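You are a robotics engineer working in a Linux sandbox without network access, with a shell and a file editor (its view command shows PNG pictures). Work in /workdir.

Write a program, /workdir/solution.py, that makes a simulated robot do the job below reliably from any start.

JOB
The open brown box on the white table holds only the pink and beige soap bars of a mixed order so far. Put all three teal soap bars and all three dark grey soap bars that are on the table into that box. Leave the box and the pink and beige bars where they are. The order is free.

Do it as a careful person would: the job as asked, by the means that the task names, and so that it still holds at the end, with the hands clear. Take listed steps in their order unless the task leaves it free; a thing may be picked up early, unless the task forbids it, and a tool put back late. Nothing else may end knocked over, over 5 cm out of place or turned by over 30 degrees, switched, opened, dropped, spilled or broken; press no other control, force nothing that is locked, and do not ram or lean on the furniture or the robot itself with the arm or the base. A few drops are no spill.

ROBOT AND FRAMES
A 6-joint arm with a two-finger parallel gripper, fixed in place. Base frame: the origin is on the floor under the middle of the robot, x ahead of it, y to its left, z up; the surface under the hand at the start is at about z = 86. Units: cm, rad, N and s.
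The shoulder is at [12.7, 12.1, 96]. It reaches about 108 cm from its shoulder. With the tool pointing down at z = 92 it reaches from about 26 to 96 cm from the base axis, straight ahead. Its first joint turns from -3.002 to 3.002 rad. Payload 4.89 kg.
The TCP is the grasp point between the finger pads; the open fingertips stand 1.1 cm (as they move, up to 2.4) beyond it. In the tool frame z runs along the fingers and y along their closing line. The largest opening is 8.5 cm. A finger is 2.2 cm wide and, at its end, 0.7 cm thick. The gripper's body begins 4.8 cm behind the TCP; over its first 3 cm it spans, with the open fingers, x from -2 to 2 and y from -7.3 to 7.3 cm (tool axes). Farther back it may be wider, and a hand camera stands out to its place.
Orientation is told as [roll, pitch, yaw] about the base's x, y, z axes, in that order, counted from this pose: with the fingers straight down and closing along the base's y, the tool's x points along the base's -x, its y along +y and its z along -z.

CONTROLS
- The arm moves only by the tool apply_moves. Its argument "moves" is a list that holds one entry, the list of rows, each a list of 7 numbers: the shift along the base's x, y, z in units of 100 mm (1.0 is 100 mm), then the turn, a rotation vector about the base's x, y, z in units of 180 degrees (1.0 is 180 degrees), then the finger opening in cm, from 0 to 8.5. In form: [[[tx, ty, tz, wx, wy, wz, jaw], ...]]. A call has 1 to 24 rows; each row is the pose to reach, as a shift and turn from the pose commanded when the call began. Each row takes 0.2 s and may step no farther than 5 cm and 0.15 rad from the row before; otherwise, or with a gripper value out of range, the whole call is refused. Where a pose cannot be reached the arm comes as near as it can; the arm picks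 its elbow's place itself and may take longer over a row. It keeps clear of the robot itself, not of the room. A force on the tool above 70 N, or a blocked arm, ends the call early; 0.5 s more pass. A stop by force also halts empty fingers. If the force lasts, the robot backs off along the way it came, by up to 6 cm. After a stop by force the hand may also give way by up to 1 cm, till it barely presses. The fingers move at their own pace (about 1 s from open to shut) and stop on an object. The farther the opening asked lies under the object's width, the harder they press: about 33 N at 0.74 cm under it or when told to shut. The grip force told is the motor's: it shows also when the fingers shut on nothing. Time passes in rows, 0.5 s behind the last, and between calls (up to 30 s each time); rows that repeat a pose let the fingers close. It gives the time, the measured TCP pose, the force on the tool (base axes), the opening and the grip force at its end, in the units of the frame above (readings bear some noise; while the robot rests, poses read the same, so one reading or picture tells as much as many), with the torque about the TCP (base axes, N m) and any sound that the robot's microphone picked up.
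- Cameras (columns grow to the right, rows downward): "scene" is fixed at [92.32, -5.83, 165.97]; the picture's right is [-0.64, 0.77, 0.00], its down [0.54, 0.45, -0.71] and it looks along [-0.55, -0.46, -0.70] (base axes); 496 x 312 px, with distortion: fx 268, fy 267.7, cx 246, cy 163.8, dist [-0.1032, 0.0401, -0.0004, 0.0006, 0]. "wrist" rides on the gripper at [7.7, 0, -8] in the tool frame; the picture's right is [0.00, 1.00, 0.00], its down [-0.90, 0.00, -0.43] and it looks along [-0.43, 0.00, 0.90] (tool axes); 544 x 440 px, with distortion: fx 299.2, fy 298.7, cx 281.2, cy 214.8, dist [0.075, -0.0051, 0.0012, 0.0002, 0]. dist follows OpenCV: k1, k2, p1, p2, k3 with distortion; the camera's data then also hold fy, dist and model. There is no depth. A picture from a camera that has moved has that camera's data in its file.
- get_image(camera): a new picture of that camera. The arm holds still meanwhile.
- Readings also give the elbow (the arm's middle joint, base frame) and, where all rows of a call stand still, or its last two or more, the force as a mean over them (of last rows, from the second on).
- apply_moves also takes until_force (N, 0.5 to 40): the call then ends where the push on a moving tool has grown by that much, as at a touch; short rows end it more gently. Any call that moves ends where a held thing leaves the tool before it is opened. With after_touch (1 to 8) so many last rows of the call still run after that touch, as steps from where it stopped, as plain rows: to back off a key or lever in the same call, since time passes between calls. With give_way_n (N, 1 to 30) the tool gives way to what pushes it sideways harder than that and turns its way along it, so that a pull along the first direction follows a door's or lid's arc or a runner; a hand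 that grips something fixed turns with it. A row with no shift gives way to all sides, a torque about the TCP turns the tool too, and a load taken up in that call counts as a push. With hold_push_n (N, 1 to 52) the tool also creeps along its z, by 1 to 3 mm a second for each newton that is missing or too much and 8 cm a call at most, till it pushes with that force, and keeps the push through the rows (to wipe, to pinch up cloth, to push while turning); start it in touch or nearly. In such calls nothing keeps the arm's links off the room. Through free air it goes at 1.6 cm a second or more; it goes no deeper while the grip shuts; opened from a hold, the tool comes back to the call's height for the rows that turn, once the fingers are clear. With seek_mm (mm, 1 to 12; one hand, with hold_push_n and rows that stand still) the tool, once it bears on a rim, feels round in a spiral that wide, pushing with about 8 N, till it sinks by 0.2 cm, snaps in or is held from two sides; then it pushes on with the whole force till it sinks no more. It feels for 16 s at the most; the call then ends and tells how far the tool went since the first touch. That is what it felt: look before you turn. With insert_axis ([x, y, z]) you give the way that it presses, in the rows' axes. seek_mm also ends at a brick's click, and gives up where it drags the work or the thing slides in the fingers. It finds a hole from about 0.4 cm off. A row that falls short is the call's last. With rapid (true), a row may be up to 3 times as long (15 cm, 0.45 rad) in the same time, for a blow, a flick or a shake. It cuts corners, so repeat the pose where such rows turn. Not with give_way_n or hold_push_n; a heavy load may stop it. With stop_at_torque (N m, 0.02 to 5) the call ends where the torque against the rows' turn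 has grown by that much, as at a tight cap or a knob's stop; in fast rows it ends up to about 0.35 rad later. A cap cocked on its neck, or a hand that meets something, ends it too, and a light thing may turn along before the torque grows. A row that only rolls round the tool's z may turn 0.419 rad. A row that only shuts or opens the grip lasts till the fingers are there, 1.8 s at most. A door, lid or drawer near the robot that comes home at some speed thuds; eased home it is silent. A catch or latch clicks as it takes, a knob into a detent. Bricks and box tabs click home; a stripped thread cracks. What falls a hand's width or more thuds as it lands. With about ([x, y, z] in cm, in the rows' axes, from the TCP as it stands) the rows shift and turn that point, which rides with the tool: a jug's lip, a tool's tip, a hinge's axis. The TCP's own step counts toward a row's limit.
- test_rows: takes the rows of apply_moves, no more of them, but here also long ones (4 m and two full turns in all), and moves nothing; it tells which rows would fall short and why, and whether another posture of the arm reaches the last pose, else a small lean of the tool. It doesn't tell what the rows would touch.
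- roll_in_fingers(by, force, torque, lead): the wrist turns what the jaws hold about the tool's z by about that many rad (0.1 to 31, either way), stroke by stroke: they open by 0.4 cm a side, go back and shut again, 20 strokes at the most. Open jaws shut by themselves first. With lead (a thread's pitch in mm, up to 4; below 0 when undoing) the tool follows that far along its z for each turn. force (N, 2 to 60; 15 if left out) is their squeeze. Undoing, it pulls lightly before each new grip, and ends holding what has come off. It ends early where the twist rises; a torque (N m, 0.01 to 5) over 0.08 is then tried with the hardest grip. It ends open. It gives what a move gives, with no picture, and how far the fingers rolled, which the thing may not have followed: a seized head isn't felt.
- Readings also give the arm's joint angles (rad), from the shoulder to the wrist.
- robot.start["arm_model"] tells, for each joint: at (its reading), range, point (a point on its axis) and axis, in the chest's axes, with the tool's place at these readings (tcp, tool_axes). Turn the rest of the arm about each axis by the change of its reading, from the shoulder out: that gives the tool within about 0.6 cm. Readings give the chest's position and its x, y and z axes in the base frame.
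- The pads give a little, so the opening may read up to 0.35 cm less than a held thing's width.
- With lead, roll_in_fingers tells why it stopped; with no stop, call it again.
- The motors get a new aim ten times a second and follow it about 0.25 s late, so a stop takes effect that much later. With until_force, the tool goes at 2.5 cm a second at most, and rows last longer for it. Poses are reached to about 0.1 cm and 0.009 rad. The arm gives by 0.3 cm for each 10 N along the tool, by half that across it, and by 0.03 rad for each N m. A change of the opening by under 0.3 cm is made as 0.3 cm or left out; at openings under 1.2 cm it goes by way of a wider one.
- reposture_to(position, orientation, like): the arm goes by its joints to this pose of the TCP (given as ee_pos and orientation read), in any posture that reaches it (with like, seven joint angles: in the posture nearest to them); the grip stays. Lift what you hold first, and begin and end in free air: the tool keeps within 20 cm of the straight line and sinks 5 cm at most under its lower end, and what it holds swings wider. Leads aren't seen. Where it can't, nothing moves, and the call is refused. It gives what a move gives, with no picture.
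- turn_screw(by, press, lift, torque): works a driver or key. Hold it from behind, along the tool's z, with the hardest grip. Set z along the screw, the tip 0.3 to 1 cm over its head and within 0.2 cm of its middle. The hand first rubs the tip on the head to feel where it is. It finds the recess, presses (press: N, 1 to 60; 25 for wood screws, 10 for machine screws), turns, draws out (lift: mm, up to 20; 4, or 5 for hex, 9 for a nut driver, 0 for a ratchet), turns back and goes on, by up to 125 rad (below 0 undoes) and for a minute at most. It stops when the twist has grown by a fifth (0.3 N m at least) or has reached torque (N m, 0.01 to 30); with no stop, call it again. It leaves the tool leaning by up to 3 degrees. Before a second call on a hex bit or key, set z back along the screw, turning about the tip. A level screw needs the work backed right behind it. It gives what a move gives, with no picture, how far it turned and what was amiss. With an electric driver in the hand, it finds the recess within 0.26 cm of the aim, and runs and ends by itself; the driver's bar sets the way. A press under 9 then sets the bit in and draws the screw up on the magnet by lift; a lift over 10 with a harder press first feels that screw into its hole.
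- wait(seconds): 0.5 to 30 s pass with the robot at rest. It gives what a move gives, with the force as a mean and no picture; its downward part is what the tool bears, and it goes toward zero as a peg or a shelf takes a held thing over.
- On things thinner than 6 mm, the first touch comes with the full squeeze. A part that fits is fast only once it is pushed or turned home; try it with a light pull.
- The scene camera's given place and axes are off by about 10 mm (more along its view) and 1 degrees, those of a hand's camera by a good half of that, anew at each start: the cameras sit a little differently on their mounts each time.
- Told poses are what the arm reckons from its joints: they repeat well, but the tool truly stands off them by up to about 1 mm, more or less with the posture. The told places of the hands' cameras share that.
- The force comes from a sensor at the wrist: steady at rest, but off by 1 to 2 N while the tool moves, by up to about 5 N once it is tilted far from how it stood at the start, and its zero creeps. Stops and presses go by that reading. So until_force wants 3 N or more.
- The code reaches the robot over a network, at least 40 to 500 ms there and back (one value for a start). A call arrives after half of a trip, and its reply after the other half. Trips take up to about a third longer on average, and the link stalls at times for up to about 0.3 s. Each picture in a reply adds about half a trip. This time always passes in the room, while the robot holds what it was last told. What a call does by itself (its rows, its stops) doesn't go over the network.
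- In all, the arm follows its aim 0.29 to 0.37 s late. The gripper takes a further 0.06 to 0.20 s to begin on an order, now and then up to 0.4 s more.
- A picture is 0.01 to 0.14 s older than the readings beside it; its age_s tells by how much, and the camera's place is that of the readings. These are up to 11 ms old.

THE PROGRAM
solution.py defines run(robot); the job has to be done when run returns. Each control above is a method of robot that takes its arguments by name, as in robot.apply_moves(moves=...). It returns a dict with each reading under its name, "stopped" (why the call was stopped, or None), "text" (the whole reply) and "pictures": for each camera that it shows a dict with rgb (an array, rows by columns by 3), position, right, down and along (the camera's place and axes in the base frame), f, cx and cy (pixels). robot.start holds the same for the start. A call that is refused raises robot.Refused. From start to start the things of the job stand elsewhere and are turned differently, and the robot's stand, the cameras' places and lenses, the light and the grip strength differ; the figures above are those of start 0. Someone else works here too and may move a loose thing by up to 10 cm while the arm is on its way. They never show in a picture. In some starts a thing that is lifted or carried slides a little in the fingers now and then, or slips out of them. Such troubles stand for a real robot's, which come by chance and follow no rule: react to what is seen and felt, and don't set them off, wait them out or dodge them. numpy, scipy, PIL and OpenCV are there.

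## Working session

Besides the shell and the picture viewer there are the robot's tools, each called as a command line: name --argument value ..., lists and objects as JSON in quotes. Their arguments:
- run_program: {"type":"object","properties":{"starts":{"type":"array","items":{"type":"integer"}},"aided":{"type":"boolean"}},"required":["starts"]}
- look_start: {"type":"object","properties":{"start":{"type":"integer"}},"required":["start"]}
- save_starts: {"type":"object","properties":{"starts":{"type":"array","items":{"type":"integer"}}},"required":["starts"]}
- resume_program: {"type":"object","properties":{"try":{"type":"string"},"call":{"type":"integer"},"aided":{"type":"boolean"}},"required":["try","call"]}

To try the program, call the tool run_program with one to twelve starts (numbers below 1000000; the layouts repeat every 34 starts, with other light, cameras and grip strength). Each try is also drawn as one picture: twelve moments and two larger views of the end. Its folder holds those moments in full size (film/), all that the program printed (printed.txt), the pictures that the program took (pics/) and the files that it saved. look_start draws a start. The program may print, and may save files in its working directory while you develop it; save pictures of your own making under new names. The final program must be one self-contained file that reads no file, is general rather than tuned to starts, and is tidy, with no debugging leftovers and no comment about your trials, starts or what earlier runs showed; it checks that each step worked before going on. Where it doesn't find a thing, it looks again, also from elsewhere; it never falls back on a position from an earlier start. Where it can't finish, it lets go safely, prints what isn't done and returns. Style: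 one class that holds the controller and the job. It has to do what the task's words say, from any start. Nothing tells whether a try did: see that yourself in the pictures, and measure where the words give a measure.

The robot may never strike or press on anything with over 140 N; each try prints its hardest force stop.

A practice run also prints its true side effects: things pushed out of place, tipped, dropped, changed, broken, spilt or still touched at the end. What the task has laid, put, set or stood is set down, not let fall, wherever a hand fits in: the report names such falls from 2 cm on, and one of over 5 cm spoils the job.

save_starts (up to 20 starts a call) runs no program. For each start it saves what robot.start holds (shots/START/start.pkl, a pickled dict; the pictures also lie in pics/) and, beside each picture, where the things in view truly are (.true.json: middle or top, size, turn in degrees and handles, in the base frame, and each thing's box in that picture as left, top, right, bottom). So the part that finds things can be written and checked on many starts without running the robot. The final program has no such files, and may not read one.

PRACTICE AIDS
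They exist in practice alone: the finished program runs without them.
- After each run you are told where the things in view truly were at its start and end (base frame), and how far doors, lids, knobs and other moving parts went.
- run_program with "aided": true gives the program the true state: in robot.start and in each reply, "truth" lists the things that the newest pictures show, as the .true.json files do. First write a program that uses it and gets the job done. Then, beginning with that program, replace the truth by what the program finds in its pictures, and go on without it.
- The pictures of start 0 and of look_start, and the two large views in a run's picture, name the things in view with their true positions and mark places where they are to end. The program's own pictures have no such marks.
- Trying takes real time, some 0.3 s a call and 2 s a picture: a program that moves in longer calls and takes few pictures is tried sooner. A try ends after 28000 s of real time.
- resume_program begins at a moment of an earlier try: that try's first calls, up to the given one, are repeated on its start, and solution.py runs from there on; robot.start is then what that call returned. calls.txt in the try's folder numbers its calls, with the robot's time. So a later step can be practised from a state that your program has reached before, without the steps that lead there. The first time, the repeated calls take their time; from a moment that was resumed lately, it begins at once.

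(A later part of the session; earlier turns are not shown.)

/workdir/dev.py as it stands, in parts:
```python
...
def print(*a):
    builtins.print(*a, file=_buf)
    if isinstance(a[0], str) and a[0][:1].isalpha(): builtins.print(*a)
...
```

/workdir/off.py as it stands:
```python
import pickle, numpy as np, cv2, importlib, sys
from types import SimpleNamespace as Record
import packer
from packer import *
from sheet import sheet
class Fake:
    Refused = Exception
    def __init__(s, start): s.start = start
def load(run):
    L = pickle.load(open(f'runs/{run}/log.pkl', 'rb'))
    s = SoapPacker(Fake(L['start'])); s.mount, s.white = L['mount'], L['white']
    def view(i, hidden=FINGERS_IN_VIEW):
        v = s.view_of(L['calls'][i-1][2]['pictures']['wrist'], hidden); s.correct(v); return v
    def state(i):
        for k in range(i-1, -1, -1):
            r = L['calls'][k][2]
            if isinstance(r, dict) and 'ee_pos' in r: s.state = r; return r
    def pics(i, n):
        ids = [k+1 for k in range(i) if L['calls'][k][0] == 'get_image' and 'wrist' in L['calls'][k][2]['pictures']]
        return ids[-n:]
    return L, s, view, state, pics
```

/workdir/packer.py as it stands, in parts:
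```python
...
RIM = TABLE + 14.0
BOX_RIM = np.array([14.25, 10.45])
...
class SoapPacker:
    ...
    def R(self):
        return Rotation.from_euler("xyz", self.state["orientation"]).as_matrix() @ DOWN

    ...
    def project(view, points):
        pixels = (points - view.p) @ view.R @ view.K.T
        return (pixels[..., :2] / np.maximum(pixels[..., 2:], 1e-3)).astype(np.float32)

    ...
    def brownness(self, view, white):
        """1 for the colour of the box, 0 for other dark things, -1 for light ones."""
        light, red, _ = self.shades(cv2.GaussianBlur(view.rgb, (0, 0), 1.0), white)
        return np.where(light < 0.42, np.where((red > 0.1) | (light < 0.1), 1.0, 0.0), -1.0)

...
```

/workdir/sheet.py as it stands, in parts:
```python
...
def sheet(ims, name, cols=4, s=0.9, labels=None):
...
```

```bash
cd /workdir && cat runs/010_start18/dev.txt | cut -c1-220 | tail -120; cat sheet.py; cat t6.py
```

```text
   [94] t=150.3 [29.39, -58.96, 90.7] [-0.4, -0.1, 0.3] 6.08 ['stopped in row 11: touch']
[95 152s] jaw 7.1 [29.39, -58.96, 90.7] 7.13 0.2 [-0.4, -0.4, 0.1]
[104 161s] box 4 [ 25.46 -60.92] 44.5 score 1.61
[104 161s] growth 85.4
[112 172s]   bar teal [ 63.31 -47.14  89.16] rpy [ 1. -0. 12.] s=0.99 own=0.83 con=1.81
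[112 172s]   bar teal [ 68.96 -52.59  89.14] rpy [-1. -0. 24.] s=0.99 own=0.85 con=1.63
[112 172s]   bar dark grey [ 72.88 -59.96  88.37] rpy [ 20.  -8. 164.] s=0.55 own=0.77 con=2.24
[112 172s] MEASURED teal [ 63.31 -47.14  89.16] rpy [ 1. -0. 12.] s=0.99 own=0.83 con=1.81
[121 172s] GRASP teal [ 60.4 -47.5  90.4] in bar [-2.94  0.27  1.29] rpy [0.02 0.3  0.22] open 7.85 bite 0.85 cost 2.02 gap 13.5  1.6s
Looking again: a teal bar is hemmed in, others go first.
[129 186s]   bar dark grey [ 72.87 -60.41  88.53] rpy [ 20.  -9. 166.] s=0.91 own=0.83 con=2.34
[129 186s]   bar teal [ 68.94 -52.69  89.11] rpy [ 1.  1. 23.] s=0.87 own=0.79 con=1.73
[129 186s] MEASURED dark grey [ 72.87 -60.41  88.53] rpy [ 20.  -9. 167.] s=0.91 own=0.83 con=2.34
[130 186s] GRASP dark grey [ 75.3 -60.6  89.3] in bar [-2.22  0.12  1.2 ] rpy [-0.35  0.02 -0.17] open 7.55 bite 0.85 cost 1.70 gap 23.9  1.4s
[133 200s] match  [ 0.   -0.02  0.04  0.    0.    0.  ] 0.83
[135 205s] match  [-0.03 -0.02 -0.04  0.    0.    0.  ] 0.78
[136 207s] jaw 4.8 [75.23, -60.68, 89.37] 6.08 42.8 [-0.3, -0.4, 0.9]
[138 210s] LAY [-4.2  -3.17 90.72] [ 0.   -0.15 -0.79] gap 1.12 cost 2.74
[140 216s] match hand [0.05 0.05 0.08 0.   0.   0.  ] 0.78
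[140 216s] box in place False
[142 218s] match hand [ 0.03  0.03  0.    0.   -0.01  0.  ] 0.66
[144 219s] match hand [-0.05  0.    0.    0.    0.02  0.  ] 0.67
[146 221s] match hand [ 0.1   0.    0.08  0.   -0.02  0.01] 0.63
[148 223s] match hand [-0.08  0.    0.    0.    0.   -0.01] 0.64
[148 223s] box 4 [ 25.46 -61.02] 45.0 score 0.89
[148 223s] LAY [-4.28 -3.13 90.55] [-0.   -0.14 -0.79] gap 1.06 cost 2.89
   [152] t=235.4 [24.6, -66.2, 90.67] [-0.9, -0.3, 0.6] 6.08 ['stopped in row 11: touch']
[153 237s] jaw 7.1 [24.6, -66.2, 90.67] 7.13 0.1 [-0.9, -0.4, -0.1]
[162 246s] box 4 [ 25.46 -60.92] 44.5 score 1.61
[162 246s] growth 75.1
[170 257s]   bar dark grey [ 31.33 -38.68  87.11] rpy [ -1.  -0. 130.] s=0.82 own=0.63 con=3.24
[170 257s] MEASURED dark grey [ 31.33 -38.68  87.11] rpy [ -1.  -0. 130.] s=0.82 own=0.63 con=3.24
[177 257s] GRASP dark grey [ 29.2 -36.2  88.3] in bar [ 3.22 -0.    1.2 ] rpy [ 0.01  0.16 -0.86] open 8.40 bite 0.85 cost 1.33 gap 1.2  1.1s
[180 272s] match  [ 0.77  0.17 -0.34  0.    0.   -0.01] 0.21
Looking again: a dark grey bar has been moved.
[189 283s]   bar dark grey [ 44.07 -76.77  87.01] rpy [ -1.  -0. 138.] s=0.84 own=0.68 con=3.15
[189 283s] MEASURED dark grey [ 44.07 -76.77  87.01] rpy [ -1.  -0. 137.] s=0.84 own=0.68 con=3.15
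[190 283s] GRASP dark grey [ 44.1 -76.8  88.2] in bar [-0.    0.    1.15] rpy [ 0.01  0.01 -0.74] open 8.40 bite 0.76 cost 0.35 gap 4.0  1.3s
[193 296s] match  [-0.03  0.    0.04  0.    0.    0.  ] 0.96
[195 301s] match  [ 0.   -0.02  0.    0.    0.   -0.01] 0.87
[196 303s] jaw 4.8 [44.07, -76.78, 88.2] 6.08 42.5 [-0.3, -0.2, 0.5]
[198 307s] LAY [-4.2  -0.97 92.73] [-0.    0.   -0.79] gap 1.40 cost 4.63
[200 310s] match hand [0.   0.02 0.08 0.   0.01 0.  ] 0.93
[200 310s] box in place False
[202 312s] match hand [ 0.05 -0.02 -0.08  0.   -0.01  0.  ] 0.96
[204 314s] match hand [-0.02  0.    0.04  0.    0.01  0.  ] 0.96
[206 316s] match hand [ 0.    0.03  0.    0.   -0.01  0.  ] 0.95
[208 317s] match hand [0.03 0.   0.   0.   0.   0.  ] 0.95
[208 317s] box 4 [ 25.46 -61.02] 44.5 score 1.00
[208 317s] LAY [-4.23 -0.92 92.69] [-0.    0.   -0.79] gap 1.35 cost 4.63
   [212] t=329.0 [23.06, -64.62, 92.76] [-0.8, -0.5, 0.5] 6.08 ['stopped in row 11: touch']
[213 331s] jaw 7.1 [23.07, -64.62, 92.77] 7.13 0.0 [-0.7, -0.4, 0.0]
[222 339s] box 4 [ 25.36 -61.02] 44.5 score 1.66
[222 339s] growth 93.5
[230 351s]   bar teal [ 68.78 -52.51  89.22] rpy [-0. -0. 20.] s=0.97 own=0.84 con=1.72
[230 351s]   bar teal [ 63.18 -47.2   89.23] rpy [ 1.  0. 11.] s=0.94 own=0.84 con=1.74
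[230 351s] MEASURED teal [ 68.78 -52.51  89.22] rpy [-0. -0. 20.] s=0.97 own=0.84 con=1.72
[231 351s] GRASP teal [ 72.3 -51.2  90.5] in bar [3.79 0.   1.26] rpy [-0.    0.15  0.36] open 8.40 bite 0.78 cost 2.39 gap 22.5  1.3s
[234 362s] match  [ 0.    0.03 -0.08  0.    0.    0.  ] 0.80
[236 367s] match  [0.02 0.   0.04 0.   0.   0.  ] 0.67
[237 370s] jaw 4.8 [72.37, -51.18, 90.51] 6.08 42.4 [-0.7, -0.3, 0.0]
[239 373s] LAY [ 4.2  -2.16 93.72] [ 0.    0.05 -0.79] gap 0.95 cost 6.05
[241 378s] match hand [0.12 0.05 0.   0.   0.02 0.  ] 0.63
[241 378s] box in place False
[243 380s] match hand [ 0.02  0.    0.04  0.   -0.01  0.01] 0.63
[245 381s] match hand [-0.03 -0.02 -0.04  0.    0.    0.  ] 0.65
[247 383s] match hand [ 0.    0.02  0.04  0.   -0.01  0.  ] 0.66
[249 385s] match hand [ 0.05  0.   -0.04  0.    0.    0.  ] 0.64
[249 385s] box 4 [ 25.46 -61.02] 44.5 score 0.77
[249 385s] LAY [ 4.13 -1.99 93.7 ] [ 0.    0.05 -0.8 ] gap 1.11 cost 5.65
   [252] t=395.7 [29.79, -59.62, 93.46] [-0.5, -0.2, -1.7] 6.08 ['stopped in row 13: touch']
[253 397s] jaw 7.1 [29.78, -59.62, 93.47] 7.13 0.1 [-0.9, -0.2, -0.2]
[262 406s] box 4 [ 25.36 -61.02] 44.5 score 1.66
[262 406s] growth 118.5
[270 417s]   bar teal [ 63.35 -47.16  89.14] rpy [-1. -0. 13.] s=1.04 own=0.83 con=1.84
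[270 417s] MEASURED teal [ 63.35 -47.16  89.14] rpy [-1. -0. 13.] s=1.04 own=0.83 con=1.84
[271 417s] GRASP teal [ 63.3 -47.1  90.2] in bar [-0.    0.    1.05] rpy [-0.01 -0.    0.23] open 8.40 bite 0.85 cost 0.07 gap 13.3  1.4s
[274 430s] match  [-0.02  0.02  0.07  0.    0.    0.  ] 0.75
[276 434s] match  [ 0.05  0.   -0.04  0.    0.    0.  ] 0.73
[277 436s] jaw 4.8 [63.33, -47.12, 90.23] 6.08 42.5 [-0.5, 0.2, 0.4]
[279 440s] LAY [-4.2   0.03 94.75] [ 0.   -0.   -0.79] gap 1.58 cost 6.64
[281 444s] match hand [0.05 0.1  0.04 0.   0.02 0.  ] 0.66
[281 444s] box in place False
[283 446s] match hand [ 0.07  0.02  0.08  0.   -0.03  0.  ] 0.68
[285 448s] match hand [-0.03 -0.07  0.    0.    0.01  0.  ] 0.71
[287 449s] match hand [ 0.    0.05  0.    0.   -0.01  0.  ] 0.71
[289 451s] match hand [ 0.02 -0.02 -0.04  0.    0.    0.  ] 0.70
[289 451s] box 4 [ 25.46 -61.02] 44.5 score 1.00
[289 451s] LAY [-4.28  0.14 94.67] [ 0.    0.01 -0.79] gap 1.50 cost 6.64
   [292] t=461.2 [22.34, -63.95, 94.8] [-0.6, -0.3, -1.1] 6.08 ['stopped in row 11: touch']
[293 463s] jaw 7.1 [22.34, -63.95, 94.8] 7.13 0.1 [-0.7, -0.5, -0.1]
[302 471s] box 4 [ 25.36 -61.02] 44.5 score 1.65
[302 471s] growth 116.2
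[310 482s]   bar dark grey [ 37.05 -45.97  87.03] rpy [ -0.  -0. 132.] s=0.85 own=0.61 con=2.65
[318 491s]   bar dark grey [ 37.05 -45.37  87.05] rpy [  1.  -0. 130.] s=0.89 own=0.68 con=3.46
[318 491s] MEASURED dark grey [ 37.05 -45.37  87.05] rpy [  1.  -0. 131.] s=0.89 own=0.68 con=3.46
[321 491s] GRASP dark grey [ 34.2 -41.7  88.8] in bar [ 4.66 -0.18  1.76] rpy [-0.15 -0.59 -0.77] open 8.40 bite 0.40 cost 43.13 gap 0.5  0.5s
[324 505s] match  [ 0.05 -0.03  0.    0.    0.    0.  ] 0.79
[326 510s] match  [ 0.    0.02 -0.04  0.    0.    0.  ] 0.53
[327 512s] jaw 4.8 [34.09, -41.69, 88.87] 6.19 43.1 [-2.0, 0.4, 0.1]
[329 515s] LAY [ 4.2   4.17 97.55] [ 0.   -0.38 -0.79] gap 1.03 cost 8.77
[331 518s] match hand [-0.25  0.45 -1.2   0.    0.33 -0.08] 0.39
[331 518s] box in place False
[333 520s] match hand [ 0.9   0.   -1.16  0.    0.15 -0.04] 0.28
[335 522s] match hand [-0.32  0.4  -1.2   0.    0.32 -0.08] 0.39
[337 523s] match hand [-1.35  0.33 -0.9   0.    0.31 -0.06] 0.38
[339 525s] match hand [-1.37  0.28 -0.9   0.    0.31 -0.05] 0.39
[339 525s] box 4 [ 16.86 -71.22] 59.0 score 0.51
[341 528s] match hand [-2.   -0.4   0.9   0.    0.38 -0.17] 0.38
[343 530s] match hand [-1.73  0.35 -0.04  0.    0.49 -0.11] 0.36
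[345 532s] match hand [-0.23  0.37 -1.2   0.    0.4  -0.08] 0.41
[347 533s] match hand [ 0.85 -0.1  -0.94  0.   -0.22  0.07] 0.33
[347 533s] box 4 [ 14.26 -75.52] 59.5 score 1.24
[347 533s] LAY [ 4.2   4.17 97.55] [ 0.   -0.38 -0.53] gap 1.03 cost 8.77
   [351] t=546.1 [12.81, -69.81, 95.45] [-1.6, 0.2, 0.9] 6.08 ['stopped in row 3:  touch']
[352 548s] jaw 7.1 [12.89, -69.84, 95.46] 7.13 0.0 [-1.5, 0.6, -0.3]
[361 557s] box 4 [ 14.36 -75.42] 59.5 score 1.64
[361 557s] growth 106.2
Done: all teal and dark grey bars lie in the box.
cpu 98
import cv2, pickle, numpy as np, sys
def sheet(ims, name, cols=4, s=0.9, labels=None):
    out=[]
    for k,im in enumerate(ims):
        im=cv2.resize(im,None,fx=s,fy=s,interpolation=cv2.INTER_AREA if s<1 else cv2.INTER_CUBIC)
        if labels: cv2.putText(im,str(labels[k]),(5,20),0,0.6,(0,255,255),2)
        out.append(im)
    H=max(i.shape[0] for i in out); W=max(i.shape[1] for i in out)
    out=[cv2.copyMakeBorder(i,0,H-i.shape[0],0,W-i.shape[1],cv2.BORDER_CONSTANT) for i in out]
    while len(out)%cols: out.append(out[0]*0)
    cv2.imwrite(name,np.vstack([np.hstack(out[k:k+cols]) for k in range(0,len(out),cols)]))
if __name__=='__main__':
    L=pickle.load(open(sys.argv[1]+'/log.pkl','rb'))['log']
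    sheet([l['pic']['rgb'][...,::-1].copy() for l in L],'tmp/a.png',7,0.52,[f"{k} {l['tag']}" for k,l in enumerate(L)])
from off import *
# ground maps and best grasps for the heap bars
ims=[]
for run,call in [a.split(':') for a in sys.argv[1:]]:
    L,s,view,state,pics=load(run)
    sc=[x for x in L['scans'] if x['call']>=int(call)][0]
    s.box=sc['box']; vs=[view(i) for i in sc.get('ids') or pics(sc['call'],sc['n'])]
    s.pile=Record(z=np.full((226,226),88.4,np.float32),corner=np.array([-17.,-17]),cell=0.15,widened={})
    state(sc['call'])
    c=s.point_cloud(vs,*sc['a'],**sc['k'])
    B=s.find_bars(c,0.15)
    for b in B[:3]:
        g=s.ground_round(b,B,c)
        im=cv2.resize(cv2.applyColorMap(np.clip((g.z-85.5)*42,0,255).astype(np.uint8),cv2.COLORMAP_TURBO),None,fx=4,fy=4,interpolation=cv2.INTER_NEAREST)
        px=lambda P:((P[:,:2]-g.corner)/g.cell*4+2).astype(np.int32)
        cv2.polylines(im,[px(np.array([[1,1,0],[1,-1,0],[-1,-1,0],[-1,1,0]])*BAR/2@b.R.T+b.p)],True,(255,255,255),1)
        import time; t0=time.time(); G=s.grasps_for(b,g); print('%.1fs'%(time.time()-t0))
        print(run,b.colour,np.round(b.p,1))
        for k in G[:3]: print('    ',np.round((k.p-b.p)@b.R,2),np.round(Rotation.from_matrix(k.R@DOWN).as_euler('xyz'),2),'open %.2f bite %.2f cost %.2f'%(k.opening,k.bite,k.cost))
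        if G:
            k=G[0]; f=s.finger_points(k.opening); f=f[f[:,2]>f[:,2].max()-0.1]
            for q in px(f@k.R.T+k.p): cv2.circle(im,tuple(map(int,q)),2,(0,0,0),-1)
        ims.append(im[150:-150,150:-150])
sheet(ims,'tmp/a.png',3,1)
```

```bash
cd /workdir && cat > t8.py <<'EOF'
from off import *
ims=[];labels=[]
for a in sys.argv[1:]:
    run,call=a.split(':'); call=int(call)
    L,s,view,state,pics=load(run)
    sc=[x for x in L['scans'] if x['call']<=call][-1]
    s.box=sc['box']; v=view(call)
    im=v.rgb[...,::-1].clip(0,255).astype(np.uint8).copy()
    im=(np.sqrt(im/255.)*255).astype(np.uint8)
    brown=np.where(v.usable,s.brownness(v,s.white),np.nan).astype(np.float32); brown[228:]=np.nan
    out=[]
    import itertools
    for axis,sign in itertools.product((0,1),(1,-1)):
        lines=np.full((2,40,3),RIM)
        lines[...,axis]=sign*(BOX_RIM[axis]+np.array([[-0.7],[0.7]]))
        lines[...,1-axis]=np.linspace(-1,1,40)*(BOX_RIM[1-axis]-2)
        px=s.project(v,lines@s.box.R.T+s.box.p)
        inner,outer=cv2.remap(brown,px,None,cv2.INTER_NEAREST,borderValue=np.nan)
        for q in px.reshape(-1,2): cv2.circle(im,tuple(map(int,q)),1,(0,255,0),-1)
        out.append((int(np.isfinite(inner-outer).sum()),round(float(np.nanmean(inner)),2),round(float(np.nanmean(outer)),2)))
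    print(a,out); ims.append(im); labels.append(a)
sheet(ims,'tmp/a.png',3,1,labels)
EOF
grep -h "box in place" runs/010_start3/dev.txt runs/010_start20/dev.txt runs/010_start5/dev.txt runs/010_start12/dev.txt; python t8.py 010_start18:140 010_start18:200 010_start3:84 010_start20:140 010_start12:130 010_start19:84 2>&1 | grep -v Warn
```

```text
[84 145s] box in place False
[140 236s] box in place False
[191 327s] box in place False
[234 400s] box in place False
[274 472s] box in place False
[316 541s] box in place False
[75 119s] box in place False
[140 210s] box in place False
[185 278s] box in place False
[226 342s] box in place False
[267 406s] box in place False
[308 474s] box in place False
[80 136s] box in place False
[145 244s] box in place True
[178 312s] box in place False
[220 391s] box in place True
[254 456s] box in place False
[295 536s] box in place True
[97 185s] box in place True
[130 260s] box in place False
[197 394s] box in place True
[231 472s] box in place True
[263 541s] box in place True
[296 617s] box in place True
  out.append((int(np.isfinite(inner-outer).sum()),round(float(np.nanmean(inner)),2),round(float(np.nanmean(outer)),2)))
010_start18:140 [(9, -0.89, -1.0), (9, 0.78, -1.0), (40, -0.1, -0.47), (0, nan, nan)]
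010_start18:200 [(10, -0.7, -1.0), (10, 0.9, -1.0), (40, -0.15, -1.0), (0, nan, nan)]
010_start3:84 [(9, -0.5, -0.89), (10, 0.5, -1.0), (40, -0.3, -0.95), (0, nan, nan)]
010_start20:140 [(9, -0.78, -0.56), (9, 0.33, -1.0), (40, -0.22, -0.57), (0, nan, nan)]
010_start12:130 [(10, -0.3, -1.0), (10, 0.5, -1.0), (40, -0.03, -0.55), (0, nan, nan)]
010_start19:84 [(9, 0.33, -1.0), (9, 0.33, -1.0), (40, 0.38, -1.0), (0, nan, nan)]
```

View /workdir/tmp/a.png

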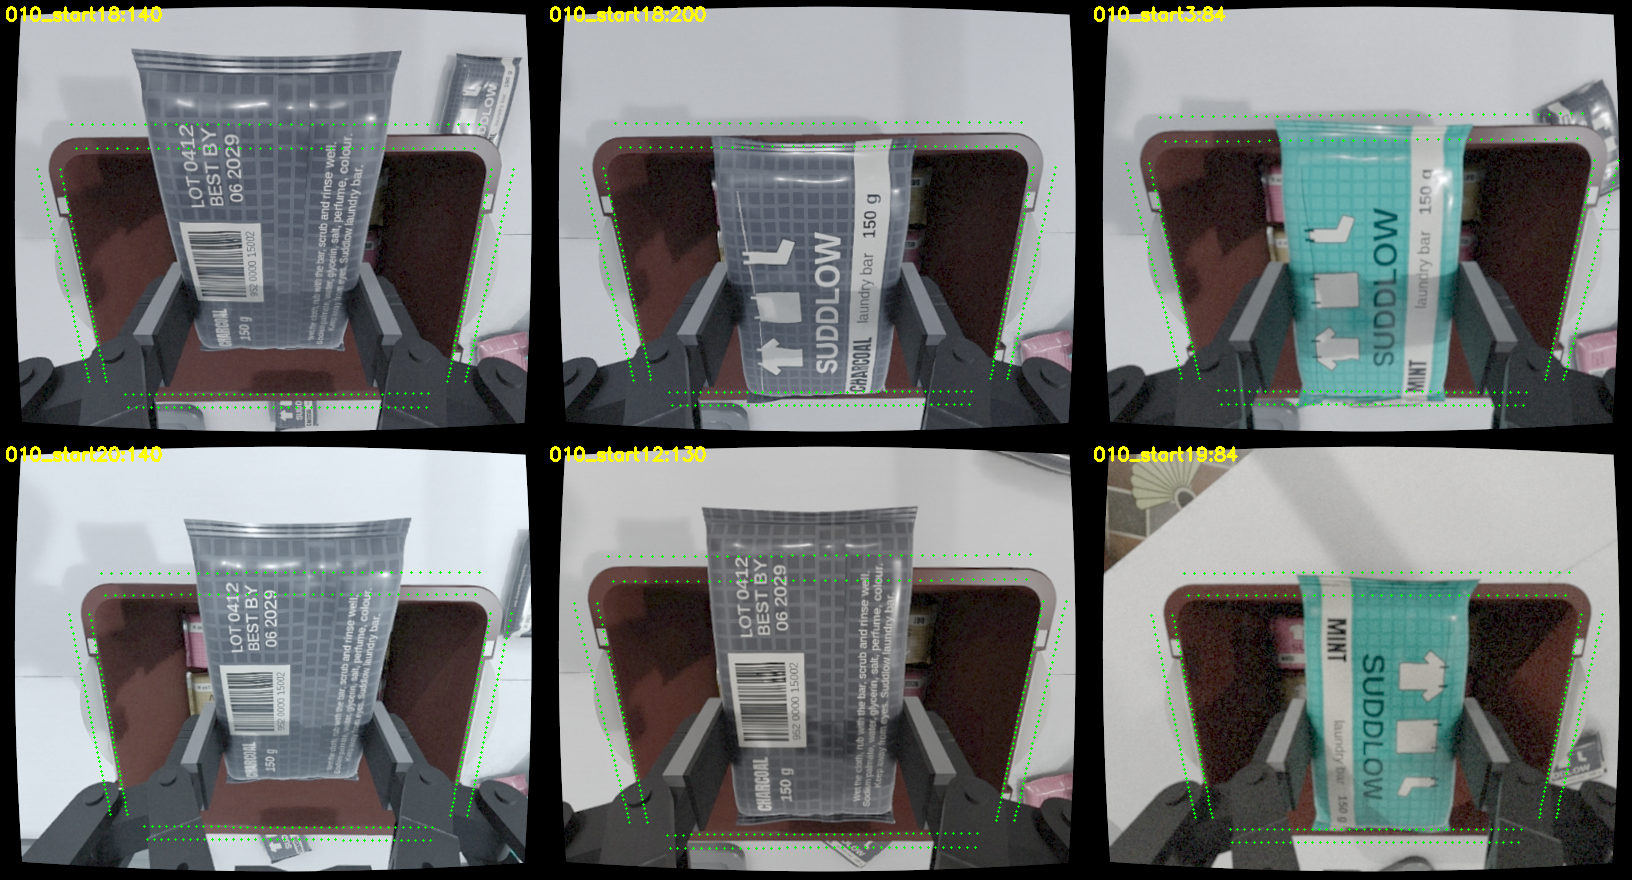

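```bash
cd /workdir && cat > t9.py <<'EOF'
from off import *
ims=[];labels=[]
for a in sys.argv[1:]:
    run,calls=a.split(':')
    L,s,view,state,pics=load(run)
    for call in calls.split(','):
        call=pics(int(call),1)[0]
        im=L['calls'][call-1][2]['pictures']['wrist']['rgb'][...,::-1]
        ims.append((np.sqrt(im/255.)*255).astype(np.uint8)); labels.append(f'{run[4:]}:{call}')
sheet(ims,'tmp/a.png',4,0.8,labels)
EOF
grep -h "jaw 4.8" runs/010_start12/dev.txt runs/010_start19/dev.txt runs/010_start20/dev.txt | cut -c1-100; grep -h "box 4" runs/010_*/dev.txt | awk '{print $NF}' | sort -n | head -30 | tr '\n' ' '; python t9.py 010_start12:293,296 010_start19:246,249 010_start20:305,308,310,312
```

```text
[93 175s] jaw 4.8 [73.29, -37.74, 90.4] 6.12 23.7 [-0.4, 0.3, 1.1]
[126 251s] jaw 4.8 [67.67, -53.5, 89.61] 6.07 23.5 [0.4, 0.7, 0.7]
[167 334s] jaw 4.8 [16.32, -23.81, 88.32] 6.12 24.0 [-0.4, 0.1, 0.8]
[193 386s] jaw 4.8 [38.0, -68.42, 88.17] 6.07 24.0 [0.0, -0.2, 0.5]
[227 462s] jaw 4.8 [16.63, -23.72, 88.25] 6.12 23.4 [-0.6, 0.2, 0.1]
[259 533s] jaw 4.8 [52.86, -40.73, 90.26] 6.12 24.1 [-0.2, -0.1, 0.5]
[291 601s] jaw 4.8 [65.08, -44.13, 90.17] 6.12 24.1 [-0.5, 0.3, 0.1]
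[80 145s] jaw 4.8 [83.31, -40.81, 90.43] 6.12 22.8 [0.0, 0.2, 0.9]
[113 216s] jaw 4.8 [63.39, -44.13, 90.14] 6.09 22.7 [-0.4, -0.2, 1.4]
[146 288s] jaw 4.8 [79.15, -56.87, 89.29] 6.12 22.3 [0.6, 0.9, 1.3]
[179 361s] jaw 4.8 [53.57, -65.41, 88.2] 6.09 23.2 [-0.7, 0.3, 1.9]
[212 432s] jaw 4.8 [32.59, -25.11, 88.19] 6.12 22.6 [-0.2, -0.6, 1.5]
[245 502s] jaw 4.8 [70.95, -49.14, 90.19] 6.12 22.8 [-0.5, -0.6, 1.0]
[71 110s] jaw 4.8 [77.51, -48.59, 90.35] 6.07 28.4 [-0.5, 0.4, 0.1]
[136 202s] jaw 4.8 [71.75, -64.34, 89.45] 6.07 29.1 [1.2, 1.1, 1.3]
[181 271s] jaw 4.8 [32.54, -35.71, 88.28] 6.07 28.8 [0.2, 0.8, -0.2]
[222 335s] jaw 4.8 [39.14, -82.36, 88.35] 6.12 29.0 [0.4, 0.2, 0.6]
[263 398s] jaw 4.8 [56.37, -51.38, 90.22] 6.12 28.5 [0.5, 0.3, 0.4]
[303 461s] jaw 4.8 [68.09, -54.89, 90.25] 6.12 29.3 [0.7, 0.5, 0.7]
0.51 0.77 0.80 0.80 0.85 0.86 0.89 0.92 0.95 0.97 0.98 0.98 0.98 0.98 0.99 1.00 1.00 1.00 1.00 1.00 1.01 1.03 1.24 1.54 1.56 1.56 1.57 1.57 1.58 1.59 
```

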